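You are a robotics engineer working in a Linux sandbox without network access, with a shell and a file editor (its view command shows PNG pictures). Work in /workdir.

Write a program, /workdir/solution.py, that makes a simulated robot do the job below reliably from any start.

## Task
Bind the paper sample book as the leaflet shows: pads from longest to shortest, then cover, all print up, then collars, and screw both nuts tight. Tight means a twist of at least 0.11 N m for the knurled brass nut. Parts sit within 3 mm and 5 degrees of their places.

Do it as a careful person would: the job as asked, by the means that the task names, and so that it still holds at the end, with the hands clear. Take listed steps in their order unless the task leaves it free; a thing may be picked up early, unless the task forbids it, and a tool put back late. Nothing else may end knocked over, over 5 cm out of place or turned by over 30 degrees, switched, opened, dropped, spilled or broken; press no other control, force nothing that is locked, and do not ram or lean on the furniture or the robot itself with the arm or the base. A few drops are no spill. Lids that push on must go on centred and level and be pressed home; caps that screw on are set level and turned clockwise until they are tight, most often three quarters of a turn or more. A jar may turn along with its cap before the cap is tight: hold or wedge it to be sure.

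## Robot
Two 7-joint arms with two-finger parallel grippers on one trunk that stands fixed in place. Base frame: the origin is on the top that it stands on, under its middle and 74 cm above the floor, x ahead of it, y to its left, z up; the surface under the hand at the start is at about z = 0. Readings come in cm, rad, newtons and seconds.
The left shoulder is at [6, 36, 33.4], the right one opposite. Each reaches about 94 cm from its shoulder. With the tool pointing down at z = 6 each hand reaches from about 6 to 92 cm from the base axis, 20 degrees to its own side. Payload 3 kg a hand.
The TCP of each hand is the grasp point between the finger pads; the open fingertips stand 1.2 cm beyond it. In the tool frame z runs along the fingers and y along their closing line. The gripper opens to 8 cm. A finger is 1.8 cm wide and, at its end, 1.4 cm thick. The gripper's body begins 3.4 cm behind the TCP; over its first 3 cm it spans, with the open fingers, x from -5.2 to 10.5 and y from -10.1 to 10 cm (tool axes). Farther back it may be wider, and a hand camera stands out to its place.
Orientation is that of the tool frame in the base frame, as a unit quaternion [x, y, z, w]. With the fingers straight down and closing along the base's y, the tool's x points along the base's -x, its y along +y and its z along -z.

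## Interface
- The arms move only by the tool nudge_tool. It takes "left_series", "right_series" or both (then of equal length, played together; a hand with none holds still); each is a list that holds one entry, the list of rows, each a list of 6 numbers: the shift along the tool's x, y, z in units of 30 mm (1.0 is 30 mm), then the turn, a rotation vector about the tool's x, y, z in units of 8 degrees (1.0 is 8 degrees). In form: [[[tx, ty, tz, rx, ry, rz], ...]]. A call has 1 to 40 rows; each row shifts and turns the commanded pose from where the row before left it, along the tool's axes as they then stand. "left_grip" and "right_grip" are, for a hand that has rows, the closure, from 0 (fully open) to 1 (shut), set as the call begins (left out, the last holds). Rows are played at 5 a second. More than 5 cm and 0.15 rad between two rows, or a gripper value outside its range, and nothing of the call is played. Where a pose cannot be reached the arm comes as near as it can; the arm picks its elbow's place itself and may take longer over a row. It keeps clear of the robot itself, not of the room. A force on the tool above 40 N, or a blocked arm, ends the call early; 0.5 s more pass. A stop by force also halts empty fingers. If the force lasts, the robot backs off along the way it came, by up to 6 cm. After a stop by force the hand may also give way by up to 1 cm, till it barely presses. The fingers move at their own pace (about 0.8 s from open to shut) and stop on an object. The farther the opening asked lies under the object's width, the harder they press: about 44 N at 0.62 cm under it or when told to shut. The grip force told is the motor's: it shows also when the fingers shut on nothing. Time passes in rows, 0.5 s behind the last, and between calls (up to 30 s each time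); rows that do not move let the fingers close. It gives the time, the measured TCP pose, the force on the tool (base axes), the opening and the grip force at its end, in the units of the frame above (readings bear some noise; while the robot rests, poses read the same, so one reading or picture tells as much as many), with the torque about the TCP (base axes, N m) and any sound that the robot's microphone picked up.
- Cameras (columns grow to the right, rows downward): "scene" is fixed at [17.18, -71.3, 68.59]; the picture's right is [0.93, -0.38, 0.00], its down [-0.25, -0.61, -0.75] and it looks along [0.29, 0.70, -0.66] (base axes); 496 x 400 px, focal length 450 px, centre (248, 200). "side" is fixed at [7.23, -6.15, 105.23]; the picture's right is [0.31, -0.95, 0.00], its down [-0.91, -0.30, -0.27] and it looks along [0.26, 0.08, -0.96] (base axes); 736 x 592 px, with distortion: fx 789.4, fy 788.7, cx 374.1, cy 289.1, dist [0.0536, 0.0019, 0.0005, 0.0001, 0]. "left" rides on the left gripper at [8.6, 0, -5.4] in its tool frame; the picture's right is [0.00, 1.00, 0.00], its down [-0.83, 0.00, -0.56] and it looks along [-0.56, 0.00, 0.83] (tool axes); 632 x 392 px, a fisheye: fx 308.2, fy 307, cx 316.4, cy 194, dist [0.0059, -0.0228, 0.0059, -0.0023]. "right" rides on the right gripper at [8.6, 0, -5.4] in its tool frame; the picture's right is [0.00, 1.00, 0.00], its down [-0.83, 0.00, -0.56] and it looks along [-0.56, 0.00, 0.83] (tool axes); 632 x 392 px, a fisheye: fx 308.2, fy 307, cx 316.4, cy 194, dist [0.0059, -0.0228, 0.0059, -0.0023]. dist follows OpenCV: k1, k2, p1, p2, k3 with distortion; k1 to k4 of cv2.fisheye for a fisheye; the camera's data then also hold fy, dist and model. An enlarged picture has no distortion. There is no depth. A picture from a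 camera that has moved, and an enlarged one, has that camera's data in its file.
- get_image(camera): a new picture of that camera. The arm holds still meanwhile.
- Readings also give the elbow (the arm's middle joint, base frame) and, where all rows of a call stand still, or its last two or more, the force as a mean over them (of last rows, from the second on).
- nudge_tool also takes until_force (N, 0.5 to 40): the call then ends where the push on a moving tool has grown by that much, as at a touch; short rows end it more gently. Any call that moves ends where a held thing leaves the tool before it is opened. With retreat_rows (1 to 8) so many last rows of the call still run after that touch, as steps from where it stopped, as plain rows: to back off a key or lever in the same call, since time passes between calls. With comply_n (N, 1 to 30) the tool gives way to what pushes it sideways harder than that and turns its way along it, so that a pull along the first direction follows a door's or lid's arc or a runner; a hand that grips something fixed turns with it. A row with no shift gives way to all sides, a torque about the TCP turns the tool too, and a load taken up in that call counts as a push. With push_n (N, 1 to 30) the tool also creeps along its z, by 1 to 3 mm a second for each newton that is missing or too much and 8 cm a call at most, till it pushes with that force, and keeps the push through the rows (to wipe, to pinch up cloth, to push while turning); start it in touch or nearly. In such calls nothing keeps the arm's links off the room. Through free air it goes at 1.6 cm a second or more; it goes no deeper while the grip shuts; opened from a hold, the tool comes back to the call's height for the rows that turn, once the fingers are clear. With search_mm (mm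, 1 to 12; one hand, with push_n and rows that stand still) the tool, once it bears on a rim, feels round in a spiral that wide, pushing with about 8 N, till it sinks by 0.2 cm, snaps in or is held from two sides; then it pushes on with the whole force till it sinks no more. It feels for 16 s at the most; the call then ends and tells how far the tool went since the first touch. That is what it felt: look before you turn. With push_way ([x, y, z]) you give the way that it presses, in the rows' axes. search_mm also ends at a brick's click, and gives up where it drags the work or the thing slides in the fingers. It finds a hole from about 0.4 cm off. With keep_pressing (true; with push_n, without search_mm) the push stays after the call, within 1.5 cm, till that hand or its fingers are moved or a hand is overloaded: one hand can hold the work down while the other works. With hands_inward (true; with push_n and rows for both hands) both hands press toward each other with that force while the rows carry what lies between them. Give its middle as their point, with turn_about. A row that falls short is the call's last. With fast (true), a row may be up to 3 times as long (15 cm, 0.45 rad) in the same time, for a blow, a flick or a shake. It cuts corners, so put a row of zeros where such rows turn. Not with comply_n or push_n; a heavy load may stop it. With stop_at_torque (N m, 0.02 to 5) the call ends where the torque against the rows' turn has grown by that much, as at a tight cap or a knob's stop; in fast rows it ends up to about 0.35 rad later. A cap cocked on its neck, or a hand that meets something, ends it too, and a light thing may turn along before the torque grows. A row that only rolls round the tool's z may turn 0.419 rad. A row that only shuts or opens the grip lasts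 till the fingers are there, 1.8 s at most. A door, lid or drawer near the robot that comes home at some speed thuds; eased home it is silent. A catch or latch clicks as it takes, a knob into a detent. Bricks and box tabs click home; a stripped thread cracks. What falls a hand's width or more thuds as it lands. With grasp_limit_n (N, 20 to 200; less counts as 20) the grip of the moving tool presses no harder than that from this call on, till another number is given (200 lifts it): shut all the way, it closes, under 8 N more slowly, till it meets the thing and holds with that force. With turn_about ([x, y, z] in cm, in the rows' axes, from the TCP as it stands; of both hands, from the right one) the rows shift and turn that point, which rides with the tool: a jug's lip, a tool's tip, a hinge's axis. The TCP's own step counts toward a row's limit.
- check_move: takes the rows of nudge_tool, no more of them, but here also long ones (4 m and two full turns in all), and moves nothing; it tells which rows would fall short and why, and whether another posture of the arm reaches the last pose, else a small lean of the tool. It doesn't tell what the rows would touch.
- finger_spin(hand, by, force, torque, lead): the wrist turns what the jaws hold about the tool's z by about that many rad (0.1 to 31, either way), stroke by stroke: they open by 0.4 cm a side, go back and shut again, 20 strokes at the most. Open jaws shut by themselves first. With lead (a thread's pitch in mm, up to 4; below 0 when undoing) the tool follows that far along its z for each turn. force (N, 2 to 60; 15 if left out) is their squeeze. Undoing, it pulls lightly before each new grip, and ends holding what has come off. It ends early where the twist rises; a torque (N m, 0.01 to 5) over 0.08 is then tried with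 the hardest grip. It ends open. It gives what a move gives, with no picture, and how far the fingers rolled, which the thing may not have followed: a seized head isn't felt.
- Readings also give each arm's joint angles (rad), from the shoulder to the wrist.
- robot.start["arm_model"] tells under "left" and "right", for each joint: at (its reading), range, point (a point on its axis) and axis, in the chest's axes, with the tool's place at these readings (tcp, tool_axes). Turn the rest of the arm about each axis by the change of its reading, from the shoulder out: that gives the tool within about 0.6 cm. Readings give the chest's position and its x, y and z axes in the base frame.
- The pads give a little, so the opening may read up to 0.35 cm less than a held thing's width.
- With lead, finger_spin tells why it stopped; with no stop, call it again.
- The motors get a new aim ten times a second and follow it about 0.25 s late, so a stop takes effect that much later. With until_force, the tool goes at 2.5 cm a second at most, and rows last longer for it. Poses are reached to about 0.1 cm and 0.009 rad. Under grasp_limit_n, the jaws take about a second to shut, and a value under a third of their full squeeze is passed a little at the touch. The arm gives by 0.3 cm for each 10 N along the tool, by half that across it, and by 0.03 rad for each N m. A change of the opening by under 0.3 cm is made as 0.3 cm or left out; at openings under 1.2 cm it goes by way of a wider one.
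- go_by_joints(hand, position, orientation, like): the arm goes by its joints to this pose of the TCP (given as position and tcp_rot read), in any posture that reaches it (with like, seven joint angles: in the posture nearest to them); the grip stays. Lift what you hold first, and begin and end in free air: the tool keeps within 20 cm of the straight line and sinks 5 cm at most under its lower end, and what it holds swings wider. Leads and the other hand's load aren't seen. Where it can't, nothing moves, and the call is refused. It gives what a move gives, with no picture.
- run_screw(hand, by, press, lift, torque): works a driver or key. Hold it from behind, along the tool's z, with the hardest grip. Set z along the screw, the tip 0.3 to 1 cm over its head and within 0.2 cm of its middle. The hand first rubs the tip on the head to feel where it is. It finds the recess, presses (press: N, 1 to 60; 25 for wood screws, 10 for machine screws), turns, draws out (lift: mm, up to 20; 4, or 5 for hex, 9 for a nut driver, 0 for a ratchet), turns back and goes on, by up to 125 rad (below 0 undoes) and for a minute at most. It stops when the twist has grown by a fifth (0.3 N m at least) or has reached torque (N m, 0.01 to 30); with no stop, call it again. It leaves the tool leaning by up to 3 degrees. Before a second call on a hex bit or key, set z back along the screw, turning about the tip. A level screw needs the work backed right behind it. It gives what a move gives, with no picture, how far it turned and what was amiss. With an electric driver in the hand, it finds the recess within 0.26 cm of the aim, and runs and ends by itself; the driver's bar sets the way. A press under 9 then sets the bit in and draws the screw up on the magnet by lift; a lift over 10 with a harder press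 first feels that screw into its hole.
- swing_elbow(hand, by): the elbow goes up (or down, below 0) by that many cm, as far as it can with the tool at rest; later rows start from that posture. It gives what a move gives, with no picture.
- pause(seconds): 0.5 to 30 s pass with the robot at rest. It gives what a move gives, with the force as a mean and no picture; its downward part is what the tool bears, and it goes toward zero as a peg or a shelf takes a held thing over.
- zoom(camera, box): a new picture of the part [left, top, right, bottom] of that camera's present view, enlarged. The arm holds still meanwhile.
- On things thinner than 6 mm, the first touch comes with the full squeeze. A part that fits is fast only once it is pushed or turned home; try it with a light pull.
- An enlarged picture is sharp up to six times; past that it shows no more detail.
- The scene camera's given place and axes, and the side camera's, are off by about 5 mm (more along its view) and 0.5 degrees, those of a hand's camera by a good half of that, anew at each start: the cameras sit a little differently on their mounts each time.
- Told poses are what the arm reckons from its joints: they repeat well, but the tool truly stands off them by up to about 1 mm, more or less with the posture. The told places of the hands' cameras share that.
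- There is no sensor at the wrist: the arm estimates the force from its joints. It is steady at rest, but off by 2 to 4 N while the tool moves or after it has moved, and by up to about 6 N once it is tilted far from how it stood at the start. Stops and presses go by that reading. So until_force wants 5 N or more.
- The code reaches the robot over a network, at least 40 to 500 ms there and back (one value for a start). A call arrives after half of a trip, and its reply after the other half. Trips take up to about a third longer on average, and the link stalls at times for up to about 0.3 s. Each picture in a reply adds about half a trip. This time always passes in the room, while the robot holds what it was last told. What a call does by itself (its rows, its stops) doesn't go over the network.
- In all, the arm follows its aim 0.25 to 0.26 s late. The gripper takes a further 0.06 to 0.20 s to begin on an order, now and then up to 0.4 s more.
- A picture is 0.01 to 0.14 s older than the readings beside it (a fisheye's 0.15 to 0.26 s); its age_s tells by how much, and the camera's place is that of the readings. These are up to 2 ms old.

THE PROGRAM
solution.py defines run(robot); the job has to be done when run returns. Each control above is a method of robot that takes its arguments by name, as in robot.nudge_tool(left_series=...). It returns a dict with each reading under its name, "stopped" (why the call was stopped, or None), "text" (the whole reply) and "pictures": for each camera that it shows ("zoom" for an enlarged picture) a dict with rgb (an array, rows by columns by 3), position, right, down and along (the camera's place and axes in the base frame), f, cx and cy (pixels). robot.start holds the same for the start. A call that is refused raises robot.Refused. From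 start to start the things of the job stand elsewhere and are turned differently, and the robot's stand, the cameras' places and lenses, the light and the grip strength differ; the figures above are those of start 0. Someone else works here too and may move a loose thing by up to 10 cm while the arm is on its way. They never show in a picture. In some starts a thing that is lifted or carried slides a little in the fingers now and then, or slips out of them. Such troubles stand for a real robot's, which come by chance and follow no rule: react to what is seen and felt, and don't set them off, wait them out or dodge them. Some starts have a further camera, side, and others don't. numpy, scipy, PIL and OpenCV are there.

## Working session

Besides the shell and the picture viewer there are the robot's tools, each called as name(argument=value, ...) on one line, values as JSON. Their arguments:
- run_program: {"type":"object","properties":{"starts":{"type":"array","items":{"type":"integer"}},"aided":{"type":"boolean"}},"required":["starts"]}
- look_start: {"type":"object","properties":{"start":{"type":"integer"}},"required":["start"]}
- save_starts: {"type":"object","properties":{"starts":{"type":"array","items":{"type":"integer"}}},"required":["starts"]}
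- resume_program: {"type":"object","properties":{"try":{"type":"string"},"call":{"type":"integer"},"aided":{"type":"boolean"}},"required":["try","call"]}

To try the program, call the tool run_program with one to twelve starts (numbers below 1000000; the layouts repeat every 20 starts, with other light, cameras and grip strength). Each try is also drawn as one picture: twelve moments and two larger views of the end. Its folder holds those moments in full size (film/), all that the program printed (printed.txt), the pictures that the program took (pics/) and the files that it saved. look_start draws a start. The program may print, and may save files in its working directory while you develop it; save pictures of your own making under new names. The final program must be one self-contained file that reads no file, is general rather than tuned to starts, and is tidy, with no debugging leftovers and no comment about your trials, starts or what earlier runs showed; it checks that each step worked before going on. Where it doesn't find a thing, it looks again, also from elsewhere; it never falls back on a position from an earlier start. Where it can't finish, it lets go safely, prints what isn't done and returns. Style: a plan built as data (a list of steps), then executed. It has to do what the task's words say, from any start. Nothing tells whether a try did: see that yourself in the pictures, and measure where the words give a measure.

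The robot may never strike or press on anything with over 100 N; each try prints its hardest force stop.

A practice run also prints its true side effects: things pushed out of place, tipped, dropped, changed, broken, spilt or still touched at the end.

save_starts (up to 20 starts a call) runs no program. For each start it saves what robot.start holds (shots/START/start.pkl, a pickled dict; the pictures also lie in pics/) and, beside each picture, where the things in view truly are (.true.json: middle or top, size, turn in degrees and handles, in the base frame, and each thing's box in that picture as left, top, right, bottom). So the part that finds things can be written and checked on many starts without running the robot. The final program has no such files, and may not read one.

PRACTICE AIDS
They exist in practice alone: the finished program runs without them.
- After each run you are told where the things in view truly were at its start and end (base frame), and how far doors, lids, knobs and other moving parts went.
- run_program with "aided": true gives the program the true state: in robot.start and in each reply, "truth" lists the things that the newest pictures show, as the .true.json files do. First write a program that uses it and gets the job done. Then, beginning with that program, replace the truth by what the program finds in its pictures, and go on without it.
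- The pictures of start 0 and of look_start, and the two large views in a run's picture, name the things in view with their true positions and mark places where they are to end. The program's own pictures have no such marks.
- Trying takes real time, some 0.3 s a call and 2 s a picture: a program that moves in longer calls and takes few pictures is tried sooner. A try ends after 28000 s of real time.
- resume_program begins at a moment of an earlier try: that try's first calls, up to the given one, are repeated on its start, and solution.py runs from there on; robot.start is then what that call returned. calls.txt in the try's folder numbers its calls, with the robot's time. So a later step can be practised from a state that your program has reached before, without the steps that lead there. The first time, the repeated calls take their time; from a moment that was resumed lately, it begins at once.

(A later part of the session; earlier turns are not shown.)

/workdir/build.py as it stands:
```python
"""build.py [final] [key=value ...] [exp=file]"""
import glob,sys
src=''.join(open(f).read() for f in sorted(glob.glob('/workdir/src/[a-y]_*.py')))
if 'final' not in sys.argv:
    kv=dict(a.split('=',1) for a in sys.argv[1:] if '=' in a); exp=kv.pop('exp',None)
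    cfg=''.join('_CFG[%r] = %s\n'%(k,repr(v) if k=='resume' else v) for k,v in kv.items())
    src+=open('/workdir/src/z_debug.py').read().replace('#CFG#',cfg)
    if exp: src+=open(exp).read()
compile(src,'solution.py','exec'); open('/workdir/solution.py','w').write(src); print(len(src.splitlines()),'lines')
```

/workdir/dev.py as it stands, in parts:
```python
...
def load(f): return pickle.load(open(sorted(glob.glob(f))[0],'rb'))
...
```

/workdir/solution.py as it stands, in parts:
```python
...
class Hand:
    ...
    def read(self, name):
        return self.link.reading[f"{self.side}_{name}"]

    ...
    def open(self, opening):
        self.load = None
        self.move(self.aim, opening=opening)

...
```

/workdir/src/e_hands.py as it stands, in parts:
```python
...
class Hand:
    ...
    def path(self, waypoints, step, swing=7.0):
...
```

```bash
cd /workdir; cat src/d_vision.py
```

```text
# ------------------------------------------------------------------------------------ vision

Match = namedtuple("Match", "pose score")

FIXED = 1e-3
LOOSE = (1, 1, 1, 12, 12, 6)
ROUGHLY = (0.3, 0.3, 0.3, 12, 12, 12)
LEVEL = (1, 1, 1, FIXED, FIXED, 4)
LYING_FLAT = (1, 1, FIXED, FIXED, FIXED, 4)


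class View:
    """A picture with its camera. `free` marks the pixels that the hand itself does not cover."""

    def __init__(self, rgb, camera, focal, centre, dist=None):
        self.rgb, self.camera, self.focal, self.centre, self.dist = rgb, camera, focal, centre, dist
        self.free = np.ones(rgb.shape[:2], np.uint8)

    def project(self, points):
        d = (np.asarray(points, float) - self.camera.p) @ self.camera.R
        if self.dist is None:
            return self.centre + self.focal * d[..., :2] / np.maximum(d[..., 2:], 0.05)
        theta = np.arctan2(np.linalg.norm(d[..., :2], axis=-1, keepdims=True), d[..., 2:])
        theta = np.minimum(theta, 1.4)
        bent = theta * (1 + sum(k * theta ** (2 * i + 2) for i, k in enumerate(self.dist)))
        return self.centre + self.focal * bent * unit(d[..., :2])

    def scale_at(self, point):
        """Pixels per cm."""
        across = self.project(point + 0.1 * self.camera.R[:, :2].T) - self.project(point)
        return 10 * np.linalg.norm(across, axis=1).min()

    def point_at(self, pixel, z):
        ray = self.camera.R @ np.append((pixel - self.centre) / self.focal, 1)
        return self.camera.p + ray * (z - self.camera.p[2]) / ray[2]

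    @staticmethod
    def sample(image, pixels):
        if len(pixels) == 0:
            return np.zeros(0)
        grid = np.asarray(pixels, np.float32).reshape(len(pixels), -1, 2)
        values = cv2.remap(image, grid[..., 0], grid[..., 1], cv2.INTER_LINEAR)
        return values.reshape(np.shape(pixels)[:-1] + image.shape[2:])

    def sees(self, points):
        return self.sample(self.free, self.project(points)) > 0

    def cover(self, corners):
        """Mark what lies within the outline of these points as hidden."""
        outline = cv2.convexHull(np.clip(self.project(corners), -4000, 4000).astype(np.int32))
        cv2.fillConvexPoly(self.free, outline, 0)

    def without(self, outlines):
        view = View(self.rgb, self.camera, self.focal, self.centre, self.dist)
        view.free = self.free.copy()
        for corners in outlines:
            view.cover(corners)
        return view

    def from_above(self, middle, size, scale):
        """The same sight as a camera that looks straight down would have it, at so many pixels per cm."""
        camera = Pose(self.camera.p, np.diag([1.0, -1.0, -1.0]))
        width, height = (np.array(size) * scale).astype(int)
        centre = np.array([width, height]) / 2 - scale * ((middle - camera.p) @ camera.R)[:2]
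        u, v = np.meshgrid(np.arange(width) - width / 2, np.arange(height) - height / 2)
        pixels = self.project(middle + (u[..., None] * X - v[..., None] * Y) / scale)
        blur = 0.4 * self.scale_at(middle) / scale
        rgb = cv2.GaussianBlur(self.rgb, (0, 0), blur) if blur > 0.5 else self.rgb
        view = View(self.sample(rgb, pixels), camera, np.full(2, scale * (camera.p[2] - middle[2])), centre)
        view.free = self.sample(self.free, pixels)
        return view

    @cached_property
    def edge_field(self):
        """Squared colour gradient, as a vector at twice its angle so that the sign drops out."""
        image = cv2.GaussianBlur(np.log(self.rgb.astype(np.float32) + 20), (0, 0), 0.9)
        grey = image.mean(axis=2, keepdims=True)
        image = grey + 1.6 * (image - grey)
        gx, gy = (cv2.Sobel(image, cv2.CV_32F, *d, scale=1 / 8) for d in ((1, 0), (0, 1)))
        field = np.dstack([(gx * gx - gy * gy).sum(axis=2), 2 * (gx * gy).sum(axis=2)])
        return field * cv2.erode(self.free, np.ones((7, 7), np.uint8))[..., None]

    @cached_property
    def faint(self):
        """The gradient of an edge that is just worth noticing."""
        strength = np.sqrt(np.linalg.norm(self.edge_field, axis=2))
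        return max(0.012, 2.5 * np.median(strength[strength > 0]))

    @cached_property
    def soft_field(self):
        """The edge field with all clear edges made alike, and a little blurred."""
        field = self.edge_field / (np.linalg.norm(self.edge_field, axis=2, keepdims=True) + self.faint ** 2)
        return cv2.split(cv2.GaussianBlur(field, (0, 0), 1.2))

    @cached_property
    def tints(self):
        return tint(self.rgb)

    def colour_share(self, colour, points):
        alike = likeness(self.sample(self.tints, self.project(points)), colour)
        return np.average(alike, weights=self.sees(points) + 1e-6)

    def colour_contrast(self, thing, pose, rivals=()):
        """How much more a flat thing's colour shows just inside its outline than outside, and than rival colours."""
        t = np.linspace(-1, 1, 15)
        rim = np.array([(a, b, 0) for side in (-1, 1) for s in t for a, b in ((side, s), (s, side))])
        inside, outside = (pose @ (rim * (thing.half + margin)) for margin in (-0.6, 1.0))
        shares = [self.colour_share(colour, inside) for colour in (thing.colour, *rivals)]
        return 2 * shares[0] - max(shares) - 0.5 * self.colour_share(thing.colour, outside)

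    def patch_of(self, colour, near):
        """The pixels of a patch of this colour: a large one, close to the point."""
        unlike = [np.square(self.tints - tint(other)).sum(axis=2) for other in (colour, *PALETTE)]
        mask = cv2.morphologyEx((unlike[0] == np.min(unlike, axis=0)) * self.free, cv2.MORPH_OPEN, np.ones((5, 5)))
        _, labels, stats, middles = cv2.connectedComponentsWithStats(mask)
        scale = self.scale_at(near)
        areas, offsets = stats[:, 4] / scale ** 2, (middles - self.project(near)) / scale
        merit = np.minimum(areas, 60) / (36 + np.square(offsets).sum(axis=1))
        merit[0] = 0
        return np.argwhere(labels == merit.argmax())[:, ::-1]

    def drawn(self, shape, pose, anywhere=False):
        """The shape's visible edge points, their pixels and their normals in the picture."""
        edges = shape.visible_edges(pose.inverse @ self.camera.p)
        if not anywhere:
            edges = edges[self.sees(pose @ edges[:, :3])]
        points = pose @ edges[:, :3]
        pixels = self.project(points)
        along = unit(self.project(points + 0.02 * edges[:, 3:] @ pose.R.T) - pixels)
        return points, pixels, along[:, ::-1] * [1, -1]

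    def nearest_edges(self, pixels, normals, reach):
        """Offsets along the normals to the likeliest edges within reach pixels, and how clear they are."""
        offsets = np.linspace(-reach, reach, 2 * int(reach + 1) + 1)
        field = self.sample(self.edge_field, pixels[:, None] + offsets[:, None] * normals[:, None])
        strength = np.sqrt(np.maximum(0, (field * doubled(normals)[:, None]).sum(axis=2)))
        before, here, after = strength[:, :-2], strength[:, 1:-1], strength[:, 2:]
        clarity = here ** 2 / (here ** 2 + self.faint ** 2) * ((here >= before) & (here > after))
        best = (clarity * here ** 0.25 * np.exp(-1.5 * (offsets[1:-1] / reach) ** 2)).argmax(axis=1)
        at = np.arange(len(pixels)), best
        vertex = 0.5 * (before[at] - after[at]) / np.minimum(before[at] - 2 * here[at] + after[at], -1e-9)
        return offsets[best + 1] + np.clip(vertex, -0.5, 0.5) * (offsets[1] - offsets[0]), clarity[at]


def doubled(normals):
    return np.column_stack([normals[:, 0] ** 2 - normals[:, 1] ** 2, 2 * normals[:, 0] * normals[:, 1]])


def two_directions(normals):
    """Split edge points into those that run along the outline's main direction and the others."""
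    directions = doubled(normals)
    major = directions @ directions.mean(axis=0) > 0
    return [major, ~major] if 0 < major.sum() < len(major) else [major | True] * 2


def tint(rgb):
    """Two axes of hue that hardly change with the light and, counting for little, the brightness."""
    rgb = np.asarray(rgb, np.float32)
    brightness = rgb.max(axis=-1, keepdims=True) + 30
    hue = rgb @ np.array([[0.71, -0.71, 0], [0.41, 0.41, -0.82]], np.float32).T / brightness
    return np.concatenate([hue, 0.2 * np.log(brightness)], axis=-1)


def likeness(tints, colour):
    return np.exp(-0.5 * ((tints - tint(colour)) ** 2).sum(axis=-1) / 0.1 ** 2)


def fit(views, shape, pose, freedom, reach, axes=np.eye(3)):
    """Move the shape onto the edges in the views.

    freedom: the expected error of the given pose along (cm) and about (degrees) the axes.
    reach: how far (cm) to look for edges at first. The score is the share of edges confirmed.
    """
    stiffness = 1 / np.r_[freedom[:3], np.radians(freedom[3:])] ** 2
    scales = [view.scale_at(pose.p) for view in views]
    moved, score = np.zeros(6), 0.0
    for width in np.repeat(np.geomspace(max(reach, 0.07), 0.07, 4), 3):
        normal, gradient, confirmed = np.diag(stiffness), -stiffness * moved, []
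        for view, scale in zip(views, scales):
            points, pixels, normals = view.drawn(shape, pose)
            if len(points) < 12:
                continue
            span = max(width * scale, 2.5)
            offsets, clarity = view.nearest_edges(pixels, normals, span)
            motions = [a for a in axes.T] + [np.cross(a, points - pose.p) for a in axes.T]
            J = np.column_stack([((view.project(points + 1e-3 * m) - pixels) * normals).sum(axis=1) * 1e3
                                 for m in motions])
            weights = clarity / (1 + (2.5 * offsets / span) ** 2) / (0.5 * span) ** 2
            normal, gradient = normal + J.T @ (weights[:, None] * J), gradient + J.T @ (weights * offsets)
            close = clarity * np.exp(-0.5 * (offsets / max(0.035 * scale, 1.0)) ** 2)
            confirmed.append(0.5 * close.mean() + 0.5 * min(close[group].mean() for group in two_directions(normals)))
        if not confirmed:
            return Match(pose, 0.0)
        step = np.linalg.solve(normal, gradient)
        moved += step
        pose = Pose(pose.p + axes @ step[:3], Rotation.from_rotvec(axes @ step[3:]).as_matrix() @ pose.R)
        score = float(np.mean(confirmed))
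    return Match(pose, score)


def poses_by_colour(views, thing, guess):
    """Poses in which a sheet would just cover the patches of its colour near the guess; the best first."""
    def pose_of(x):
        return Pose(x[:3], Rotation.from_euler("ZYX", 10 * x[3:], degrees=True).as_matrix())

    def misfit(x):
        corners = pose_of(x) @ thing.corners
        gaps = [((view.project(corners) @ compass).max(axis=0) - extent) / scale for view, extent, scale in patches]
        return np.concatenate([*gaps, [3 * min(corners[:, 2].min(), 0)]])

    compass = circle((0, 0, 0), 1, 24)[:, :2].T
    patches = [(view, (view.patch_of(thing.colour, guess.p) @ compass).max(axis=0), view.scale_at(guess.p))
               for view in views]
    starts = [np.r_[guess.p[:2], 3, np.array(angles) / 10]
              for angles in itertools.product(guess.yaw + np.array([0, 60, 120]), (-25, 25), (-30, 30))]
    results = [least_squares(misfit, start, loss="soft_l1", f_scale=0.15, max_nfev=25) for start in starts]
    poses = [pose_of(result.x) for result in sorted(results, key=lambda result: result.cost)]
    return [pose if pose.tilt < 90 else overturned(pose) for pose in poses]


def holes_shown(view, thing, pose):
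    """How clearly the holes of a sheet show where this pose has them."""
    return fit([view], Holes(), pose @ Pose(thing.mouth * (1, 1, -1)), (0.2, 0.2, FIXED, FIXED, FIXED, 2), 0.2).score


def shows_print(view, thing, pose):
    """Whether a sheet shows lettering toward the end that has no holes: a line with fine strokes all along it."""
    along, across = np.meshgrid(np.arange(0.3, 4.5, 0.05), np.arange(-2.2, 2.2, 0.05), indexing="ij")
    zone = pose @ np.dstack([along - thing.half[0], across, np.full_like(along, thing.half[2])])
    image = np.log(view.sample(view.rgb, view.project(zone)).mean(axis=2) + 20)
    fine, coarse = (cv2.GaussianBlur(image, (0, 0), sigmaX=sigma, sigmaY=2) for sigma in (1, 5))
    return np.median(np.abs(fine - coarse), axis=1).max() > 0.018


def ridge_angle(view, middle):
    """The heading of a ridge on the knurl of an upright nut; any other ridge would do as well."""
    angles = np.radians(heading(view.camera.p - middle) + np.arange(-50, 50, 0.5))
    rim = middle + NUT.half[0] * np.column_stack([np.cos(angles), np.sin(angles), 0 * angles])
    side = view.sample(view.rgb, view.project(rim + np.linspace(-0.3, 0.5, 17)[:, None, None] * Z))
    edges = np.gradient(np.log(side.mean(axis=(0, 2)) + 20)) ** 2 * np.hanning(len(angles))
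    return np.degrees(np.angle(edges @ np.exp(1j * RIDGES * angles))) / RIDGES


def sweep(view, shape, pose, colour=None):
    """Slide the shape, at the height and turn of the pose, over a view from above; gives a score for each pixel.

    Edges of both directions have to be there, so that a mere straight line scores low.
    """
    _, pixels, normals = view.drawn(shape, pose, anywhere=True)
    size = max(view.free.shape)
    offsets = np.round(np.clip(pixels - view.project(pose.p), -size, size)).astype(int)
    half = np.abs(offsets).max() + 5
    directions, agreement = doubled(normals), []
    for group in two_directions(normals):
        kernel = np.zeros((2 * half + 1, 2 * half + 1, 2), np.float32)
        np.add.at(kernel, (offsets[group, 1] + half, offsets[group, 0] + half), directions[group] / group.sum())
        agreement.append(sum(correlate(*pair) for pair in zip(view.soft_field, cv2.split(kernel))))
    score = 0.65 * np.minimum(*agreement) + 0.35 * np.maximum(*agreement)
    if colour is not None:
        body = np.zeros(kernel.shape[:2], np.float32)
        cv2.fillConvexPoly(body, cv2.convexHull((offsets + half).astype(np.int32)), 1)
        ring = cv2.dilate(body, np.ones((11, 11))) - body
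        score += 0.35 * correlate(likeness(view.tints, colour) * view.free, body / body.sum() - 0.5 * ring / ring.sum())
    return score


def correlate(image, kernel):
    return cv2.filter2D(image, -1, kernel, borderType=cv2.BORDER_CONSTANT)


def peak(view, score, pose):
    v, u = np.unravel_index(score.argmax(), score.shape)
    return Match(Pose(view.point_at(np.array([u, v]), pose.p[2]), pose.R), float(score[v, u]))


def search(view, shape, poses, colour, count, apart):
    """The likeliest places of the shape in a view from above; the poses give its heights and turns."""
    scores = np.array([sweep(view, shape, pose, colour) for pose in poses])
    score, index = scores.max(axis=0), scores.argmax(axis=0)
    found = []
    for _ in range(count):
        v, u = np.unravel_index(score.argmax(), score.shape)
        found.append(peak(view, score, poses[index[v, u]]))
        cv2.circle(score, (int(u), int(v)), int(apart * view.scale_at(poses[0].p)), -9, -1)
    return found


def likeliest(view, shape, poses, colour=None, bonus=0.0):
    """Each of the poses, slid to where it suits a view from above best; the best first."""
    matches = [peak(view, sweep(view, shape, pose, colour) + bonus, pose) for pose in poses]
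    return sorted(matches, key=lambda match: -match.score)


def best_of(matches):
    return max(matches, key=lambda match: match.score)


def identify(views, shape, poses, freedom, play, good, axes=np.eye(3), colour=None):
    """Fit the shape from the first pose. Unless that turns out good, try all poses, each slid by up to `play` cm."""
    best = fit(views, shape, poses[0], freedom, 0.25, axes)
    if best.score >= good:
        return best
    size = 2 * (np.linalg.norm(shape.half) + play) + 1
    patch = views[0].from_above(poses[0].p, (size, size), np.clip(200 / size, 9, 26))
    near = np.zeros(patch.free.shape, np.float32)
    cv2.circle(near, (len(near) // 2,) * 2, int(play * len(near) / size), 1, -1)
    starts = likeliest(patch, shape, poses, colour, bonus=near)[:8]
    return best_of([best] + [fit(views, shape, start.pose, freedom, 0.25, axes) for start in starts])
```

```bash
cd /workdir; python3 build.py final; python3 - <<'EOF'
import ast,re,collections
s=open('solution.py').read(); t=ast.parse(s)
names=[]
for n in ast.walk(t):
    if isinstance(n,(ast.FunctionDef,ast.ClassDef)): names.append(n.name)
for n in t.body:
    if isinstance(n,ast.Assign):
        for x in ast.walk(n.targets[0]):
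            if isinstance(x,ast.Name): names.append(x.id)
print([n for n in set(names) if len(re.findall(r'\b'+n+r'\b',s))<2])
print(max(map(len,s.splitlines())))
EOF
python3 -m pyflakes solution.py 2>&1 | head; for d in runs/04[6-9]_* runs/05[0-2]_*; do echo $d $(ls $d/pics 2>/dev/null | wc -l) $(stat -c %y $d/pics/$(ls $d/pics | head -1) | cut -c12-19) $(stat -c %y $d/pics/$(ls $d/pics | tail -1) | cut -c12-19); done; df -h /workdir | tail -1
```

```text
1996 lines
['__matmul__']
120
python3.13: No module named pyflakes
runs/046_start85 0
runs/047_start104 382 00:00:00 00:00:00
runs/047_start106 352 00:00:00 00:00:00
runs/047_start118 392 00:00:00 00:00:00
runs/047_start122 358 00:00:00 00:00:00
runs/047_start131 372 00:00:00 00:00:00
runs/047_start85 364 00:00:00 00:00:00
runs/048_start200 396 00:00:00 00:00:00
runs/048_start201 342 00:00:00 00:00:00
runs/048_start202 380 00:00:00 00:00:00
runs/048_start203 358 00:00:00 00:00:00
runs/048_start204 410 00:00:00 00:00:00
runs/048_start205 360 00:00:00 00:00:00
runs/049_start206 372 00:00:00 00:00:00
runs/049_start207 340 00:00:00 00:00:00
runs/049_start208 342 00:00:00 00:00:00
runs/049_start209 334 00:00:00 00:00:00
runs/049_start210 390 00:00:00 00:00:00
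runs/049_start211 382 00:00:00 00:00:00
runs/049_start212 374 00:00:00 00:00:00
runs/050_start206 4 00:00:00 00:00:00
runs/051_start200 46 00:00:00 00:00:00
runs/051_start205 46 00:00:00 00:00:00
runs/051_start206 62 00:00:00 00:00:00
runs/051_start46 54 00:00:00 00:00:00
runs/052_start205 444 00:00:00 00:00:00
runs/052_start206 454 00:00:00 00:00:00
runs/052_start208 442 00:00:00 00:00:00
runs/052_start211 502 00:00:00 00:00:00
runs/052_start64 470 00:00:00 00:00:00
runs/052_start66 318 00:00:00 00:00:00
/dev/vda        252G   15G   68G  18% /
ls: cannot access 'runs/046_start85/pics': No such file or directory
stat: cannot statx 'runs/046_start85/pics/': No such file or directory
ls: cannot access 'runs/046_start85/pics': No such file or directory
stat: cannot statx 'runs/046_start85/pics/': No such file or directory
```

run_program(starts=[213,214,216,217,219,226])

```text
start 213: the program ran to its end; ended at 1402 s after 943 calls; force stops 8, the hardest at 44 N; side effects: none; picture: runs/057_start213/film.png
truly, at the start (base frame, cm): back board with posts middle [29.5, 2.0, 3.9], turned -90.0 degrees; purple paper pad middle [32.2, 30.5, 1.9], turned -90.0 degrees; blue paper pad middle [40.8, -26.5, 1.9], turned -90.0 degrees; green paper pad middle [23.6, -26.5, 1.9], turned -90.0 degrees; yellow paper pad middle [49.4, 30.5, 1.9], turned -90.0 degrees; orange paper pad middle [49.4, -26.5, 1.9], turned -90.0 degrees; red paper pad middle [23.6, 30.5, 1.9], turned -90.0 degrees; pink paper pad middle [40.8, 30.5, 1.9], turned -90.0 degrees; white paper pad middle [32.2, -26.5, 1.9], turned -90.0 degrees; front cover middle [44.0, 10.5, 1.8], turned -90.0 degrees; steel collar middle [49.6, -6.7, 0.4], turned 74.0 degrees; steel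 collar middle [39.5, -3.6, 0.4], turned -174.0 degrees; knurled brass nut middle [45.1, -13.1, 0.7], turned 0.0 degrees; knurled brass nut middle [38.2, 1.1, 0.7], turned 60.0 degrees; sample book leaflet middle [62.6, 2.0, 13.3], turned -90.0 degrees; right pad board middle [36.5, -26.5, 0.8], turned -90.0 degrees
truly, at the end (base frame, cm): back board with posts middle [28.7, 1.9, 3.9], turned -93.0 degrees; purple paper pad middle [28.7, 2.1, 1.0], turned -93.0 degrees; blue paper pad middle [28.7, 2.7, 1.6], turned -93.0 degrees; green paper pad middle [28.7, 3.5, 2.2], turned -93.0 degrees; yellow paper pad middle [28.8, 4.2, 2.8], turned -93.0 degrees; orange paper pad middle [28.9, 4.9, 3.4], turned -93.0 degrees; red paper pad middle [28.9, 5.5, 4.0], turned -93.0 degrees; pink paper pad middle [28.9, 6.2, 4.6], turned -93.0 degrees; white paper pad middle [29.0, 7.0, 5.1], turned -93.0 degrees; front cover middle [29.0, 7.6, 5.6], turned -93.0 degrees; steel collar middle [27.4, 10.8, 6.1], turned 26.0 degrees; steel collar middle [30.9, 10.6, 6.1], turned 144.0 degrees; knurled brass nut middle [30.9, 10.6, 7.3], turned -43.0 degrees; knurled brass nut middle [27.3, 10.8, 7.3], turned -18.0 degrees; teal t-shirt middle [43.3, -58.0, 3.0], its own corners (two of the hem, then the upper outer ends) [[35.6, -55.9, 0.2], [42.2, -60.9, 0.5], [42.1, -66.6, 0.1], [37.8, -49.1, 0.1]], the middle of its top edge [53.2, -60.5, 0.9], 18% lying open
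tighten the first nut: the left hand did not get through: stopped in row 11 (left hand): the force on the tool passed its limit at 40 N (the readings are from after the stop); the commanded pose is now the measured one
tighten the first nut: the right hand did not get through: stopped in row 1 (left hand): the force on the tool passed its limit at 40 N (the readings are from after the stop); the commanded pose is now the measured one
tighten the first nut: the left hand did not get through: stopped in row 6 (left hand): the force on the tool passed its limit at 41 N (the readings are from after the stop); the commanded pose is now the measured one
tighten the first nut: the left hand did not get through: stopped in row 9 (left hand): the force on the tool passed its limit at 43 N (the readings are from after the stop); the commanded pose is now the measured one
tighten the first nut: the right hand did not get through: stopped in row 1 (left hand): the force on the tool passed its limit at 40 N (the readings are from after the stop); the commanded pose is now the measured one
tighten the first nut: the left hand did not get through: stopped in row 6 (left hand): the force on the tool passed its limit at 44 N (the readings are from after the stop); the commanded pose is now the measured one
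tighten the first nut: the left hand did not get through: stopped in row 6 (left hand): the force on the tool passed its limit at 41 N (the readings are from after the stop); the commanded pose is now the measured one
tighten the first nut: the right hand did not get through: stopped in row 1 (left hand): the force on the tool passed its limit at 40 N (the readings are from after the stop); the commanded pose is now the measured one
Not done: tighten the first nut; tighten the second nut; retighten the first nut; retighten the second nut

start 214: the program ran to its end; ended at 1497 s after 911 calls; force stops 8, the hardest at 46 N; side effects: none; picture: runs/057_start214/film.png
truly, at the start (base frame, cm): back board with posts middle [29.5, 2.0, 3.9], turned -90.0 degrees; purple paper pad middle [32.2, 30.5, 1.9], turned -90.0 degrees; blue paper pad middle [40.8, -26.5, 1.9], turned -90.0 degrees; green paper pad middle [23.6, -26.5, 1.9], turned -90.0 degrees; yellow paper pad middle [49.4, 30.5, 1.9], turned -90.0 degrees; orange paper pad middle [49.4, -26.5, 1.9], turned -90.0 degrees; red paper pad middle [23.6, 30.5, 1.9], turned -90.0 degrees; pink paper pad middle [40.8, 30.5, 1.9], turned -90.0 degrees; white paper pad middle [32.2, -26.5, 1.9], turned -90.0 degrees; front cover middle [44.0, 10.5, 1.8], turned -90.0 degrees; steel collar middle [49.5, 2.8, 0.4], turned -174.0 degrees; steel collar middle [39.7, -0.2, 0.8], turned 72.0 degrees; knurled brass nut middle [39.2, -6.2, 0.7], turned -18.0 degrees; knurled brass nut middle [49.1, -6.2, 0.7], turned 131.0 degrees; sample book leaflet middle [62.6, 2.0, 13.3], turned -90.0 degrees; left pad board middle [36.5, 30.5, 0.8], turned -90.0 degrees
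truly, at the end (base frame, cm): back board with posts middle [29.2, 2.4, 3.9], turned -91.0 degrees; purple paper pad middle [29.2, 2.5, 1.0], turned -91.0 degrees; blue paper pad middle [29.3, 3.3, 1.6], turned -91.0 degrees; green paper pad middle [29.2, 4.0, 2.2], turned -92.0 degrees; yellow paper pad middle [29.3, 4.7, 2.8], turned -92.0 degrees; orange paper pad middle [29.3, 5.4, 3.4], turned -92.0 degrees; red paper pad middle [29.3, 6.0, 4.0], turned -92.0 degrees; pink paper pad middle [29.4, 6.8, 4.6], turned -92.0 degrees; white paper pad middle [29.4, 7.5, 5.2], turned -92.0 degrees; front cover middle [29.3, 8.2, 5.6], turned -92.0 degrees; steel collar middle [27.7, 11.2, 6.1], turned 146.0 degrees; steel collar middle [31.3, 11.2, 6.1], turned 25.0 degrees; knurled brass nut middle [31.3, 11.1, 7.3], turned -58.0 degrees; knurled brass nut middle [27.7, 11.2, 7.3], turned 73.0 degrees; teal t-shirt middle [43.4, -58.0, 3.0], its own corners (two of the hem, then the upper outer ends) [[35.6, -55.9, 0.2], [42.2, -60.9, 0.5], [42.1, -66.6, 0.1], [37.8, -49.1, 0.1]], the middle of its top edge [53.2, -60.5, 0.9], 18% lying open
tighten the first nut: the left hand did not get through: stopped in row 11 (left hand): the force on the tool passed its limit at 41 N (the readings are from after the stop); the commanded pose is now the measured one
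tighten the first nut: the right hand did not get through: stopped in row 1 (left hand): the force on the tool passed its limit at 40 N (the readings are from after the stop); the commanded pose is now the measured one
tighten the first nut: the left hand did not get through: stopped in row 5 (left hand): the force on the tool passed its limit at 44 N (the readings are from after the stop); the commanded pose is now the measured one
tighten the first nut: the right hand did not get through: stopped in row 1 (left hand): the force on the tool passed its limit at 40 N (the readings are from after the stop); the commanded pose is now the measured one
tighten the first nut: the left hand did not get through: stopped in row 9 (left hand): the force on the tool passed its limit at 46 N (the readings are from after the stop); the commanded pose is now the measured one
tighten the first nut: the right hand did not get through: stopped in row 1 (left hand): the force on the tool passed its limit at 40 N (the readings are from after the stop); the commanded pose is now the measured one
tighten the first nut: the left hand did not get through: stopped in row 5 (left hand): the force on the tool passed its limit at 44 N (the readings are from after the stop); the commanded pose is now the measured one
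tighten the first nut: the left hand did not get through: stopped in row 6 (left hand): the force on the tool passed its limit at 41 N (the readings are from after the stop); the commanded pose is now the measured one
Not done: tighten the first nut; tighten the second nut; retighten the first nut; retighten the second nut

start 216: the program ran to its end; ended at 1209 s after 924 calls; force stops 0; side effects: none; picture: runs/057_start216/film.png
truly, at the start (base frame, cm): back board with posts middle [30.2, -4.8, 3.9], turned -88.0 degrees; purple paper pad middle [32.2, 25.5, 1.9], turned -90.0 degrees; blue paper pad middle [40.8, -31.5, 1.9], turned -90.0 degrees; green paper pad middle [23.6, -31.5, 1.9], turned -90.0 degrees; yellow paper pad middle [49.4, 25.5, 1.9], turned -90.0 degrees; orange paper pad middle [49.4, -31.5, 1.9], turned -90.0 degrees; red paper pad middle [23.6, 25.5, 1.9], turned -90.0 degrees; pink paper pad middle [40.8, 25.5, 1.9], turned -90.0 degrees; white paper pad middle [32.2, -31.5, 1.9], turned -90.0 degrees; front cover middle [45.6, 6.4, 1.8], turned -93.0 degrees; steel collar middle [46.1, -9.1, 1.2], turned -1.0 degrees; steel collar middle [38.5, -4.6, 0.4], turned 99.0 degrees; knurled brass nut middle [48.5, -5.8, 1.5], turned 74.0 degrees; knurled brass nut middle [49.7, -18.2, 0.7], turned 169.0 degrees; sample book leaflet middle [62.6, -3.0, 13.3], turned -90.0 degrees; right pad board middle [36.5, -31.5, 0.8], turned -90.0 degrees
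truly, at the end (base frame, cm): back board with posts middle [30.7, -4.9, 3.9], turned -91.0 degrees; purple paper pad middle [30.7, -4.6, 1.0], turned -91.0 degrees; blue paper pad middle [30.7, -3.9, 1.6], turned -91.0 degrees; green paper pad middle [30.8, -3.3, 2.2], turned -91.0 degrees; yellow paper pad middle [30.7, -2.5, 2.8], turned -91.0 degrees; orange paper pad middle [30.8, -1.8, 3.3], turned -91.0 degrees; red paper pad middle [30.8, -1.2, 3.9], turned -91.0 degrees; pink paper pad middle [30.8, -0.4, 4.5], turned -91.0 degrees; white paper pad middle [30.8, 0.2, 5.1], turned -91.0 degrees; front cover middle [30.8, 1.0, 5.6], turned -91.0 degrees; steel collar middle [29.0, 3.9, 6.1], turned -41.0 degrees; steel collar middle [32.6, 3.9, 6.1], turned 59.0 degrees; knurled brass nut middle [29.0, 4.0, 7.2], turned -76.0 degrees; knurled brass nut middle [32.6, 3.9, 7.2], turned -53.0 degrees; teal t-shirt middle [43.3, -63.0, 3.0], its own corners (two of the hem, then the upper outer ends) [[35.6, -60.9, 0.2], [42.2, -65.9, 0.5], [42.1, -71.6, 0.1], [37.8, -54.1, 0.1]], the middle of its top edge [53.2, -65.5, 0.9], 18% lying open
The first nut turns no further under a twist of 0.23 N m.
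The second nut turns no further under a twist of 0.37 N m.
The first nut turns no further under a twist of 0.21 N m.
The second nut turns no further under a twist of 0.31 N m.
The book is bound and both nuts are tight.

start 217: the program ran to its end; ended at 1480 s after 1134 calls; force stops 8, the hardest at 50 N; side effects: none; picture: runs/057_start217/film.png
truly, at the start (base frame, cm): back board with posts middle [29.5, 2.0, 3.9], turned -90.0 degrees; purple paper pad middle [32.2, 30.5, 1.9], turned -90.0 degrees; blue paper pad middle [40.8, -26.5, 1.9], turned -90.0 degrees; green paper pad middle [23.6, -26.5, 1.9], turned -90.0 degrees; yellow paper pad middle [49.4, 30.5, 1.9], turned -90.0 degrees; orange paper pad middle [49.4, -26.5, 1.9], turned -90.0 degrees; red paper pad middle [23.6, 30.5, 1.9], turned -90.0 degrees; pink paper pad middle [40.8, 30.5, 1.9], turned -90.0 degrees; white paper pad middle [32.2, -26.5, 1.9], turned -90.0 degrees; front cover middle [44.0, 10.5, 1.8], turned -90.0 degrees; steel collar middle [42.0, -12.2, 0.8], turned -154.0 degrees; steel collar middle [38.4, -13.1, 0.4], turned 39.0 degrees; knurled brass nut middle [40.4, 3.7, 1.5], turned 45.0 degrees; knurled brass nut middle [49.4, 15.8, 0.7], turned 157.0 degrees; sample book leaflet middle [62.6, 2.0, 13.3], turned -90.0 degrees; right pad board middle [36.5, -26.5, 0.8], turned -90.0 degrees
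truly, at the end (base frame, cm): back board with posts middle [29.1, 1.9, 3.9], turned -90.0 degrees; purple paper pad middle [29.1, 2.1, 1.0], turned -90.0 degrees; blue paper pad middle [29.1, 2.7, 1.6], turned -90.0 degrees; green paper pad middle [28.9, 3.5, 2.2], turned -92.0 degrees; yellow paper pad middle [29.1, 4.2, 2.8], turned -90.0 degrees; orange paper pad middle [29.1, 4.9, 3.4], turned -90.0 degrees; red paper pad middle [29.1, 5.6, 4.0], turned -90.0 degrees; pink paper pad middle [29.1, 6.3, 4.6], turned -90.0 degrees; white paper pad middle [29.2, 7.0, 5.1], turned -90.0 degrees; front cover middle [29.1, 7.7, 5.6], turned -90.0 degrees; steel collar middle [27.4, 10.7, 6.1], turned -109.0 degrees; steel collar middle [30.9, 10.7, 6.1], turned 88.0 degrees; knurled brass nut middle [27.3, 10.7, 7.3], turned 4.0 degrees; knurled brass nut middle [30.9, 10.7, 7.3], turned 110.0 degrees; teal t-shirt middle [43.3, -58.0, 3.0], its own corners (two of the hem, then the upper outer ends) [[35.6, -55.9, 0.2], [42.2, -60.9, 0.5], [42.1, -66.6, 0.1], [37.8, -49.1, 0.1]], the middle of its top edge [53.2, -60.5, 0.9], 18% lying open
tighten the first nut: the left hand did not get through: stopped in row 11 (left hand): the force on the tool passed its limit at 42 N (the readings are from after the stop); the commanded pose is now the measured one
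tighten the first nut: the right hand did not get through: stopped in row 1 (left hand): the force on the tool passed its limit at 40 N (the readings are from after the stop); the commanded pose is now the measured one
tighten the first nut: the left hand did not get through: stopped in row 6 (left hand): the force on the tool passed its limit at 44 N (the readings are from after the stop); the commanded pose is now the measured one
tighten the first nut: the left hand did not get through: stopped in row 6 (left hand): the force on the tool passed its limit at 43 N (the readings are from after the stop); the commanded pose is now the measured one
tighten the first nut: the left hand did not get through: stopped in row 5 (left hand): the force on the tool passed its limit at 49 N (the readings are from after the stop); the commanded pose is now the measured one
tighten the first nut: the left hand did not get through: stopped in row 5 (left hand): the force on the tool passed its limit at 50 N (the readings are from after the stop); the commanded pose is now the measured one
tighten the first nut: the left hand did not get through: stopped in row 5 (left hand): the force on the tool passed its limit at 48 N (the readings are from after the stop); the commanded pose is now the measured one
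tighten the first nut: the left hand did not get through: stopped in row 5 (left hand): the force on the tool passed its limit at 48 N (the readings are from after the stop); the commanded pose is now the measured one
Not done: tighten the first nut; tighten the second nut; retighten the first nut; retighten the second nut

start 219: the program ran to its end; ended at 1438 s after 1123 calls; force stops 0; side effects: none; picture: runs/057_start219/film.png
truly, at the start (base frame, cm): back board with posts middle [29.5, -3.0, 3.9], turned -90.0 degrees; purple paper pad middle [32.3, 23.7, 1.9], turned -90.0 degrees; blue paper pad middle [40.9, -33.3, 1.9], turned -90.0 degrees; green paper pad middle [23.7, -33.3, 1.9], turned -90.0 degrees; yellow paper pad middle [49.5, 23.7, 1.9], turned -90.0 degrees; orange paper pad middle [49.5, -33.3, 1.9], turned -90.0 degrees; red paper pad middle [23.7, 23.7, 1.9], turned -90.0 degrees; pink paper pad middle [40.9, 23.7, 1.9], turned -90.0 degrees; white paper pad middle [32.3, -33.3, 1.9], turned -90.0 degrees; front cover middle [44.0, 5.5, 1.8], turned -90.0 degrees; steel collar middle [39.5, -4.0, 0.4], turned 79.0 degrees; steel collar middle [49.4, -1.9, 0.4], turned -123.0 degrees; knurled brass nut middle [38.4, -11.2, 0.9], turned 82.0 degrees; knurled brass nut middle [49.2, -17.7, 0.7], turned -65.0 degrees; sample book leaflet middle [62.7, -4.8, 13.3], turned -90.0 degrees; right pad board middle [36.6, -33.3, 0.8], turned -90.0 degrees
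truly, at the end (base frame, cm): back board with posts middle [29.6, -2.6, 3.9], turned -92.0 degrees; purple paper pad middle [29.5, -2.5, 1.0], turned -92.0 degrees; blue paper pad middle [29.6, -1.8, 1.6], turned -92.0 degrees; green paper pad middle [29.6, -1.1, 2.2], turned -92.0 degrees; yellow paper pad middle [29.6, -0.4, 2.8], turned -92.0 degrees; orange paper pad middle [29.6, 0.3, 3.3], turned -92.0 degrees; red paper pad middle [29.7, 1.0, 3.9], turned -92.0 degrees; pink paper pad middle [29.8, 1.8, 4.5], turned -92.0 degrees; white paper pad middle [29.7, 2.4, 5.1], turned -92.0 degrees; front cover middle [29.7, 3.2, 5.6], turned -92.0 degrees; steel collar middle [28.1, 6.2, 6.1], turned 27.0 degrees; steel collar middle [31.7, 6.1, 6.1], turned -158.0 degrees; knurled brass nut middle [28.1, 6.2, 7.2], turned 40.0 degrees; knurled brass nut middle [31.7, 6.1, 7.2], turned -6.0 degrees; teal t-shirt middle [43.4, -63.0, 3.0], its own corners (two of the hem, then the upper outer ends) [[35.6, -60.9, 0.2], [42.2, -65.9, 0.5], [42.1, -71.6, 0.1], [37.8, -54.1, 0.1]], the middle of its top edge [53.2, -65.5, 0.9], 18% lying open
put on the green pad: the right hand did not get through: it fell short
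put on the green pad: the right hand did not get through: it fell short
put on the green pad: the right hand did not get through: it fell short
put on the green pad: the right hand did not get through: it fell short
put on the first collar: the collar is no longer where it was
The first nut turns no further under a twist of 0.20 N m.
The second nut turns no further under a twist of 0.19 N m.
The first nut turns no further under a twist of 0.29 N m.
The second nut turns no further under a twist of 0.24 N m.
The book is bound and both nuts are tight.

start 226: the program ran to its end; ended at 1380 s after 1505 calls; force stops 0; side effects: none; picture: runs/057_start226/film.png
truly, at the start (base frame, cm): back board with posts middle [29.5, 7.0, 3.9], turned -90.0 degrees; purple paper pad middle [31.4, 34.1, 1.9], turned -89.0 degrees; blue paper pad middle [41.1, -22.7, 1.9], turned -89.0 degrees; green paper pad middle [23.9, -23.0, 1.9], turned -89.0 degrees; yellow paper pad middle [48.6, 34.5, 1.9], turned -89.0 degrees; orange paper pad middle [49.7, -22.5, 1.9], turned -89.0 degrees; red paper pad middle [22.8, 34.0, 1.9], turned -89.0 degrees; pink paper pad middle [40.0, 34.3, 1.9], turned -89.0 degrees; white paper pad middle [32.5, -22.8, 1.9], turned -89.0 degrees; front cover middle [44.0, 15.5, 1.8], turned -90.0 degrees; steel collar middle [39.2, -7.9, 0.4], turned 150.0 degrees; steel collar middle [49.5, 13.6, 0.4], turned -99.0 degrees; knurled brass nut middle [49.5, 19.5, 0.7], turned 167.0 degrees; knurled brass nut middle [38.9, 2.9, 0.7], turned 19.0 degrees; sample book leaflet middle [62.4, 6.2, 13.3], turned -89.0 degrees; left pad board middle [35.7, 34.2, 0.8], turned -89.0 degrees
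truly, at the end (base frame, cm): back board with posts middle [29.7, 6.8, 3.9], turned -91.0 degrees; purple paper pad middle [29.7, 7.0, 1.0], turned -91.0 degrees; blue paper pad middle [29.8, 7.7, 1.6], turned -91.0 degrees; green paper pad middle [29.7, 8.4, 2.2], turned -91.0 degrees; yellow paper pad middle [29.7, 9.1, 2.8], turned -91.0 degrees; orange paper pad middle [29.7, 9.8, 3.4], turned -91.0 degrees; red paper pad middle [29.8, 10.5, 4.0], turned -91.0 degrees; pink paper pad middle [29.8, 11.2, 4.6], turned -90.0 degrees; white paper pad middle [29.8, 11.9, 5.2], turned -90.0 degrees; front cover middle [29.8, 12.6, 5.6], turned -91.0 degrees; steel collar middle [28.0, 15.6, 6.2], turned 119.0 degrees; steel collar middle [49.6, 13.6, 0.4], turned -100.0 degrees; knurled brass nut middle [49.5, 19.5, 0.7], turned 167.0 degrees; knurled brass nut middle [38.9, 2.9, 0.7], turned 19.0 degrees; teal t-shirt middle [43.4, -53.0, 3.0], its own corners (two of the hem, then the upper outer ends) [[35.6, -50.9, 0.2], [42.2, -55.9, 0.5], [42.1, -61.6, 0.1], [37.8, -44.1, 0.1]], the middle of its top edge [53.2, -55.5, 0.9], 18% lying open
put on the pink pad: the pink pad slipped out of the fingers
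put on the cover: the fingers did not close on the cover
put on the second collar: the left hand cannot get a view
put on the second collar: the left hand cannot get a view
put on the second collar: the left hand cannot get a view
put on the second collar: the left hand cannot get a view
put on the second collar: the left hand cannot get a view
put on the second collar: the left hand cannot get a view
put on the second collar: the left hand cannot get a view
put on the second collar: the left hand cannot get a view
Not done: put on the second collar; put on the first nut; put on the second nut; run the first nut down; run the second nut down; tighten the first nut; tighten the second nut; retighten the first nut; retighten the second nut
```

```bash
cd /workdir; ls runs/057_start213; head -c 600 runs/057_start213/calls.txt; echo; grep -n "" runs/057_start213/calls.txt | sed -n '735,830p' | cut -c1-260
```

```text
calls.txt
film
film.png
pics
printed.txt
solution.py
1 0.9 s nudge_tool
2 1.1 s check_move
3 3.8 s nudge_tool
4 4.2 s check_move
5 7.7 s nudge_tool
6 9.2 s nudge_tool
7 9.5 s get_image
8 39.8 s zoom
9 40.4 s zoom
10 41.0 s check_move
11 41.2 s check_move
12 43.3 s nudge_tool
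13 43.5 s zoom
14 44.0 s check_move
15 44.2 s check_move
16 47.1 s nudge_tool
17 47.4 s zoom
18 48.6 s check_move
19 48.8 s check_move
20 51.7 s nudge_tool
21 52.0 s zoom
22 53.2 s check_move
23 53.4 s check_move
24 56.3 s nudge_tool
25 56.5 s zoom
26 57.8 s check_move
27 64.3 s nudge_tool
28 65.8 s go_by_joints
29 66.7 s nudge_tool
30 66.9 s get_image
31 68.9 s zoom
32 69.3
735:735 1079.8 s nudge_tool
736:736 1082.1 s nudge_tool
737:737 1084.6 s nudge_tool
738:738 1086.5 s nudge_tool
739:739 1088.7 s nudge_tool
740:740 1091.0 s nudge_tool
741:741 1093.3 s nudge_tool
742:742 1095.4 s nudge_tool
743:743 1097.8 s nudge_tool
744:744 1099.9 s nudge_tool
745:745 1102.0 s nudge_tool
746:746 1104.3 s nudge_tool
747:747 1106.6 s nudge_tool
748:748 1109.0 s nudge_tool
749:749 1111.4 s nudge_tool
750:750 1113.6 s nudge_tool
751:751 1115.5 s nudge_tool
752:752 1117.7 s nudge_tool
753:753 1120.0 s nudge_tool
754:754 1122.1 s nudge_tool
755:755 1124.5 s nudge_tool
756:756 1126.6 s nudge_tool
757:757 1128.0 s nudge_tool
758:758 1128.2 s check_move
759:759 1132.1 s nudge_tool
760:760 1132.3 s zoom
761:761 1132.8 s zoom
762:762 1133.1 s check_move
763:763 1137.0 s nudge_tool
764:764 1137.3 s zoom
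765:765 1137.7 s zoom
766:766 1138.2 s check_move
767:767 1139.3 s nudge_tool
768:768 1141.6 s nudge_tool
769:769 1141.9 s check_move
770:770 1143.0 s nudge_tool
771:771 1143.2 s zoom
772:772 1144.5 s nudge_tool
773:773 1145.7 s nudge_tool
774:774 1146.8 s nudge_tool
775:775 1148.0 s nudge_tool
776:776 1149.1 s nudge_tool
777:777 1150.2 s nudge_tool
778:778 1151.4 s nudge_tool
779:779 1153.9 s nudge_tool
780:780 1157.2 s nudge_tool
781:781 1158.5 s nudge_tool
782:782 1158.8 s zoom
783:783 1162.1 s nudge_tool
784:784 1162.9 s nudge_tool
785:785 1163.8 s nudge_tool
786:786 1165.9 s nudge_tool
787:787 1166.2 s check_move
788:788 1168.1 s nudge_tool
789:789 1169.3 s nudge_tool
790:790 1169.5 s check_move
791:791 1172.1 s nudge_tool
792:792 1172.3 s check_move
793:793 1176.0 s nudge_tool
794:794 1178.9 s go_by_joints
795:795 1179.2 s check_move
796:796 1181.1 s nudge_tool
797:797 1182.2 s nudge_tool
798:798 1182.4 s get_image
799:799 1183.4 s zoom
800:800 1183.8 s check_move
801:801 1184.1 s check_move
802:802 1186.2 s nudge_tool
803:803 1189.4 s go_by_joints
804:804 1189.8 s check_move
805:805 1191.7 s nudge_tool
806:806 1191.9 s zoom
807:807 1193.4 s nudge_tool
808:808 1198.4 s nudge_tool
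809:809 1198.6 s check_move
810:810 1201.1 s nudge_tool
811:811 1203.1 s nudge_tool
812:812 1203.3 s check_move
813:813 1204.4 s nudge_tool
814:814 1204.7 s zoom
815:815 1206.0 s nudge_tool
816:816 1208.5 s nudge_tool
817:817 1211.7 s nudge_tool
818:818 1212.9 s nudge_tool
819:819 1213.1 s zoom
820:820 1215.5 s nudge_tool
821:821 1217.7 s nudge_tool
822:822 1219.9 s nudge_tool
823:823 1220.1 s check_move
824:824 1222.0 s nudge_tool
825:825 1223.2 s nudge_tool
826:826 1223.4 s check_move
827:827 1225.9 s nudge_tool
828:828 1226.2 s check_move
829:829 1229.9 s nudge_tool
830:830 1232.7 s go_by_joints
```

```bash
cd /workdir; tail -n 130 runs/057_start226/calls.txt | cut -c1-200 | head -70; ls runs/057_start226/pics | tail -30
```

```text
1376 1364.1 s check_move
1377 1364.2 s check_move
1378 1364.2 s check_move
1379 1364.3 s check_move
1380 1364.3 s check_move
1381 1364.4 s check_move
1382 1364.4 s check_move
1383 1364.5 s check_move
1384 1364.5 s check_move
1385 1364.5 s check_move
1386 1364.6 s check_move
1387 1364.7 s check_move
1388 1364.7 s check_move
1389 1364.7 s check_move
1390 1364.8 s check_move
1391 1364.8 s check_move
1392 1364.9 s check_move
1393 1364.9 s check_move
1394 1365.0 s check_move
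1395 1365.0 s check_move
1396 1365.1 s check_move
1397 1365.1 s check_move
1398 1365.2 s check_move
1399 1365.2 s check_move
1400 1365.3 s check_move
1401 1365.3 s check_move
1402 1365.4 s check_move
1403 1365.4 s check_move
1404 1365.5 s check_move
1405 1365.5 s check_move
1406 1365.5 s check_move
1407 1365.6 s check_move
1408 1365.7 s check_move
1409 1365.7 s check_move
1410 1366.7 s nudge_tool
1411 1367.4 s nudge_tool
1412 1367.4 s get_image
1413 1368.1 s zoom
1414 1368.5 s check_move
1415 1368.5 s check_move
1416 1368.6 s check_move
1417 1368.6 s check_move
1418 1368.7 s check_move
1419 1368.7 s check_move
1420 1368.8 s check_move
1421 1368.8 s check_move
1422 1368.8 s check_move
1423 1368.9 s check_move
1424 1368.9 s check_move
1425 1369.0 s check_move
1426 1369.0 s check_move
1427 1369.1 s check_move
1428 1369.1 s check_move
1429 1369.2 s check_move
1430 1369.2 s check_move
1431 1369.2 s check_move
1432 1369.3 s check_move
1433 1369.3 s check_move
1434 1369.4 s check_move
1435 1369.5 s check_move
1436 1369.5 s check_move
1437 1369.5 s check_move
1438 1369.6 s check_move
1439 1369.6 s check_move
1440 1369.7 s check_move
1441 1369.7 s check_move
1442 1369.8 s check_move
1443 1369.8 s check_move
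1444 1369.9 s check_move
1445 1369.9 s check_move
931_zoom.json
931_zoom.png
935_zoom.json
935_zoom.png
936_zoom.json
936_zoom.png
940_zoom.json
940_zoom.png
941_zoom.json
941_zoom.png
945_zoom.json
945_zoom.png
946_zoom.json
946_zoom.png
964_zoom.json
964_zoom.png
965_zoom.json
965_zoom.png
969_zoom.json
969_zoom.png
970_zoom.json
970_zoom.png
988_zoom.json
988_zoom.png
989_zoom.json
989_zoom.png
998_zoom.json
998_zoom.png
999_zoom.json
999_zoom.png
```

```bash
cd /workdir; cat runs/057_start213/pics/782_zoom.json; echo; cat > t90.py <<'EOF'
import json,glob,sys,numpy as np,os
for run in sys.argv[1:]:
    fs=sorted(glob.glob(f'runs/{run}/pics/*_zoom.json'),key=lambda f:int(os.path.basename(f).split('_')[0]))
    print(run)
    for f in fs:
        j=json.load(open(f)); p=np.array(j['position'])
        if p[2]<13.0 and int(os.path.basename(f).split('_')[0])>700:
            r=np.array(j['right']); 
            y=r; z=np.array([0,0,-1.]); x=np.cross(y,z)
            print('  ',os.path.basename(f),np.round(p-8.6*x+5.4*z,2),'right',np.round(r,3))
EOF
python3 t90.py 057_start213 057_start214 057_start217 057_start216 | cut -c1-110 | awk '/^0/{n=0} {if(n++<9)print}'; python3 - <<'EOF'
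import pickle,glob
s=pickle.load(open(sorted(glob.glob('/workdir/shots/*/start.pkl'))[0],'rb'))
for j in s['arm_model']['left']['joints'] if 'joints' in s['arm_model']['left'] else [s['arm_model']['left']]: print(j)
EOF
```

```text
057_start213
   834_zoom.json [27.49 10.87  7.01] right [-0.765  0.644 -0.004]
   872_zoom.json [27.42 10.9   6.98] right [-0.754  0.656 -0.001]
   909_zoom.json [27.46 10.94  7.03] right [-0.746  0.666  0.001]
   947_zoom.json [27.46 10.92  7.02] right [-0.741  0.672 -0.005]
   984_zoom.json [27.4  10.92  7.02] right [-0.732  0.681 -0.003]
057_start214
   797_zoom.json [27.87 11.09  7.05] right [-0.755  0.655  0.004]
   841_zoom.json [27.82 11.16  7.06] right [-0.76   0.65  -0.005]
   880_zoom.json [27.78 11.07  7.04] right [-0.758  0.652  0.   ]
   918_zoom.json [27.76 11.11  7.02] right [-0.758  0.652 -0.003]
   955_zoom.json [27.77 11.12  7.04] right [-0.757  0.653 -0.003]
057_start217
   752_zoom.json [50.54 11.83  6.67] right [ 0.007  1.    -0.001]
   758_zoom.json [49.58 15.85  5.22] right [ 0.006  1.    -0.002]
   946_zoom.json [27.57 10.7   7.02] right [-0.771  0.637 -0.001]
   950_zoom.json [27.66 10.8   7.08] right [-0.773  0.635  0.002]
   988_zoom.json [27.57 10.72  7.06] right [-0.776  0.631 -0.003]
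   1025_zoom.json [27.53 10.75  7.01] right [-0.774  0.634 -0.003]
   1064_zoom.json [27.47 10.72  7.02] right [-0.78   0.625  0.004]
   1102_zoom.json [27.43 10.78  7.01] right [-0.773  0.634 -0.002]
057_start216
   864_zoom.json [28.21  3.58  7.02] right [-0.782  0.624 -0.002]
   868_zoom.json [28.24  3.61  7.04] right [-0.784  0.62  -0.001]
   873_zoom.json [28.2   3.6   7.02] right [-0.784  0.621 -0.001]
   877_zoom.json [28.23  3.59  7.04] right [-0.782  0.624  0.001]
   881_zoom.json [28.21  3.6   7.03] right [-0.785  0.62   0.   ]
   885_zoom.json [28.24  3.6   7.04] right [-0.785  0.619  0.001]
   899_zoom.json [32.16  3.74  7.06] right [-0.773  0.635 -0.001]
   903_zoom.json [32.11  3.78  7.04] right [-0.776  0.631 -0.004]
{'at': [0.18064, -0.21764, 0.09931, 2.43526, 0.02374, 0.91822, 0.25744], 'range': [[-2.86234, 2.86234], [-1.72788, 1.72788], [-2.86234, 2.86234], [0.10472, 3.03687], [-2.86234, 2.86234], [-0.57596, 3.12414], [-3.64774, 2.07694]], 'point': [[6.0, 36.0, 0.0], [6.0, 36.0, 0.0], [-0.71, 37.23, 30.86], [7.03, 34.98, 32.63], [41.36, 25.57, 16.04], [41.36, 25.57, 16.04], [49.91, 23.29, 5.39]], 'axis': [[0.0, 0.0, -1.0], [0.1796, 0.9837, 0.0], [0.2124, -0.0388, -0.9764], [0.2739, 0.9615, 0.0214], [-0.7704, 0.2061, 0.6033], [0.2602, 0.9655, 0.0025], [-0.0054, -0.0012, 1.0]], 'slides': [False, False, False, False, False, False, False], 'tcp': [49.97, 23.3, -4.61], 'tool_axes': [[-1.0, 0.0058, -0.0054], [0.0058, 1.0, 0.0012], [0.0054, 0.0012, -1.0]]}cat: runs/057_start213/pics/782_zoom.json: No such file or directory
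```

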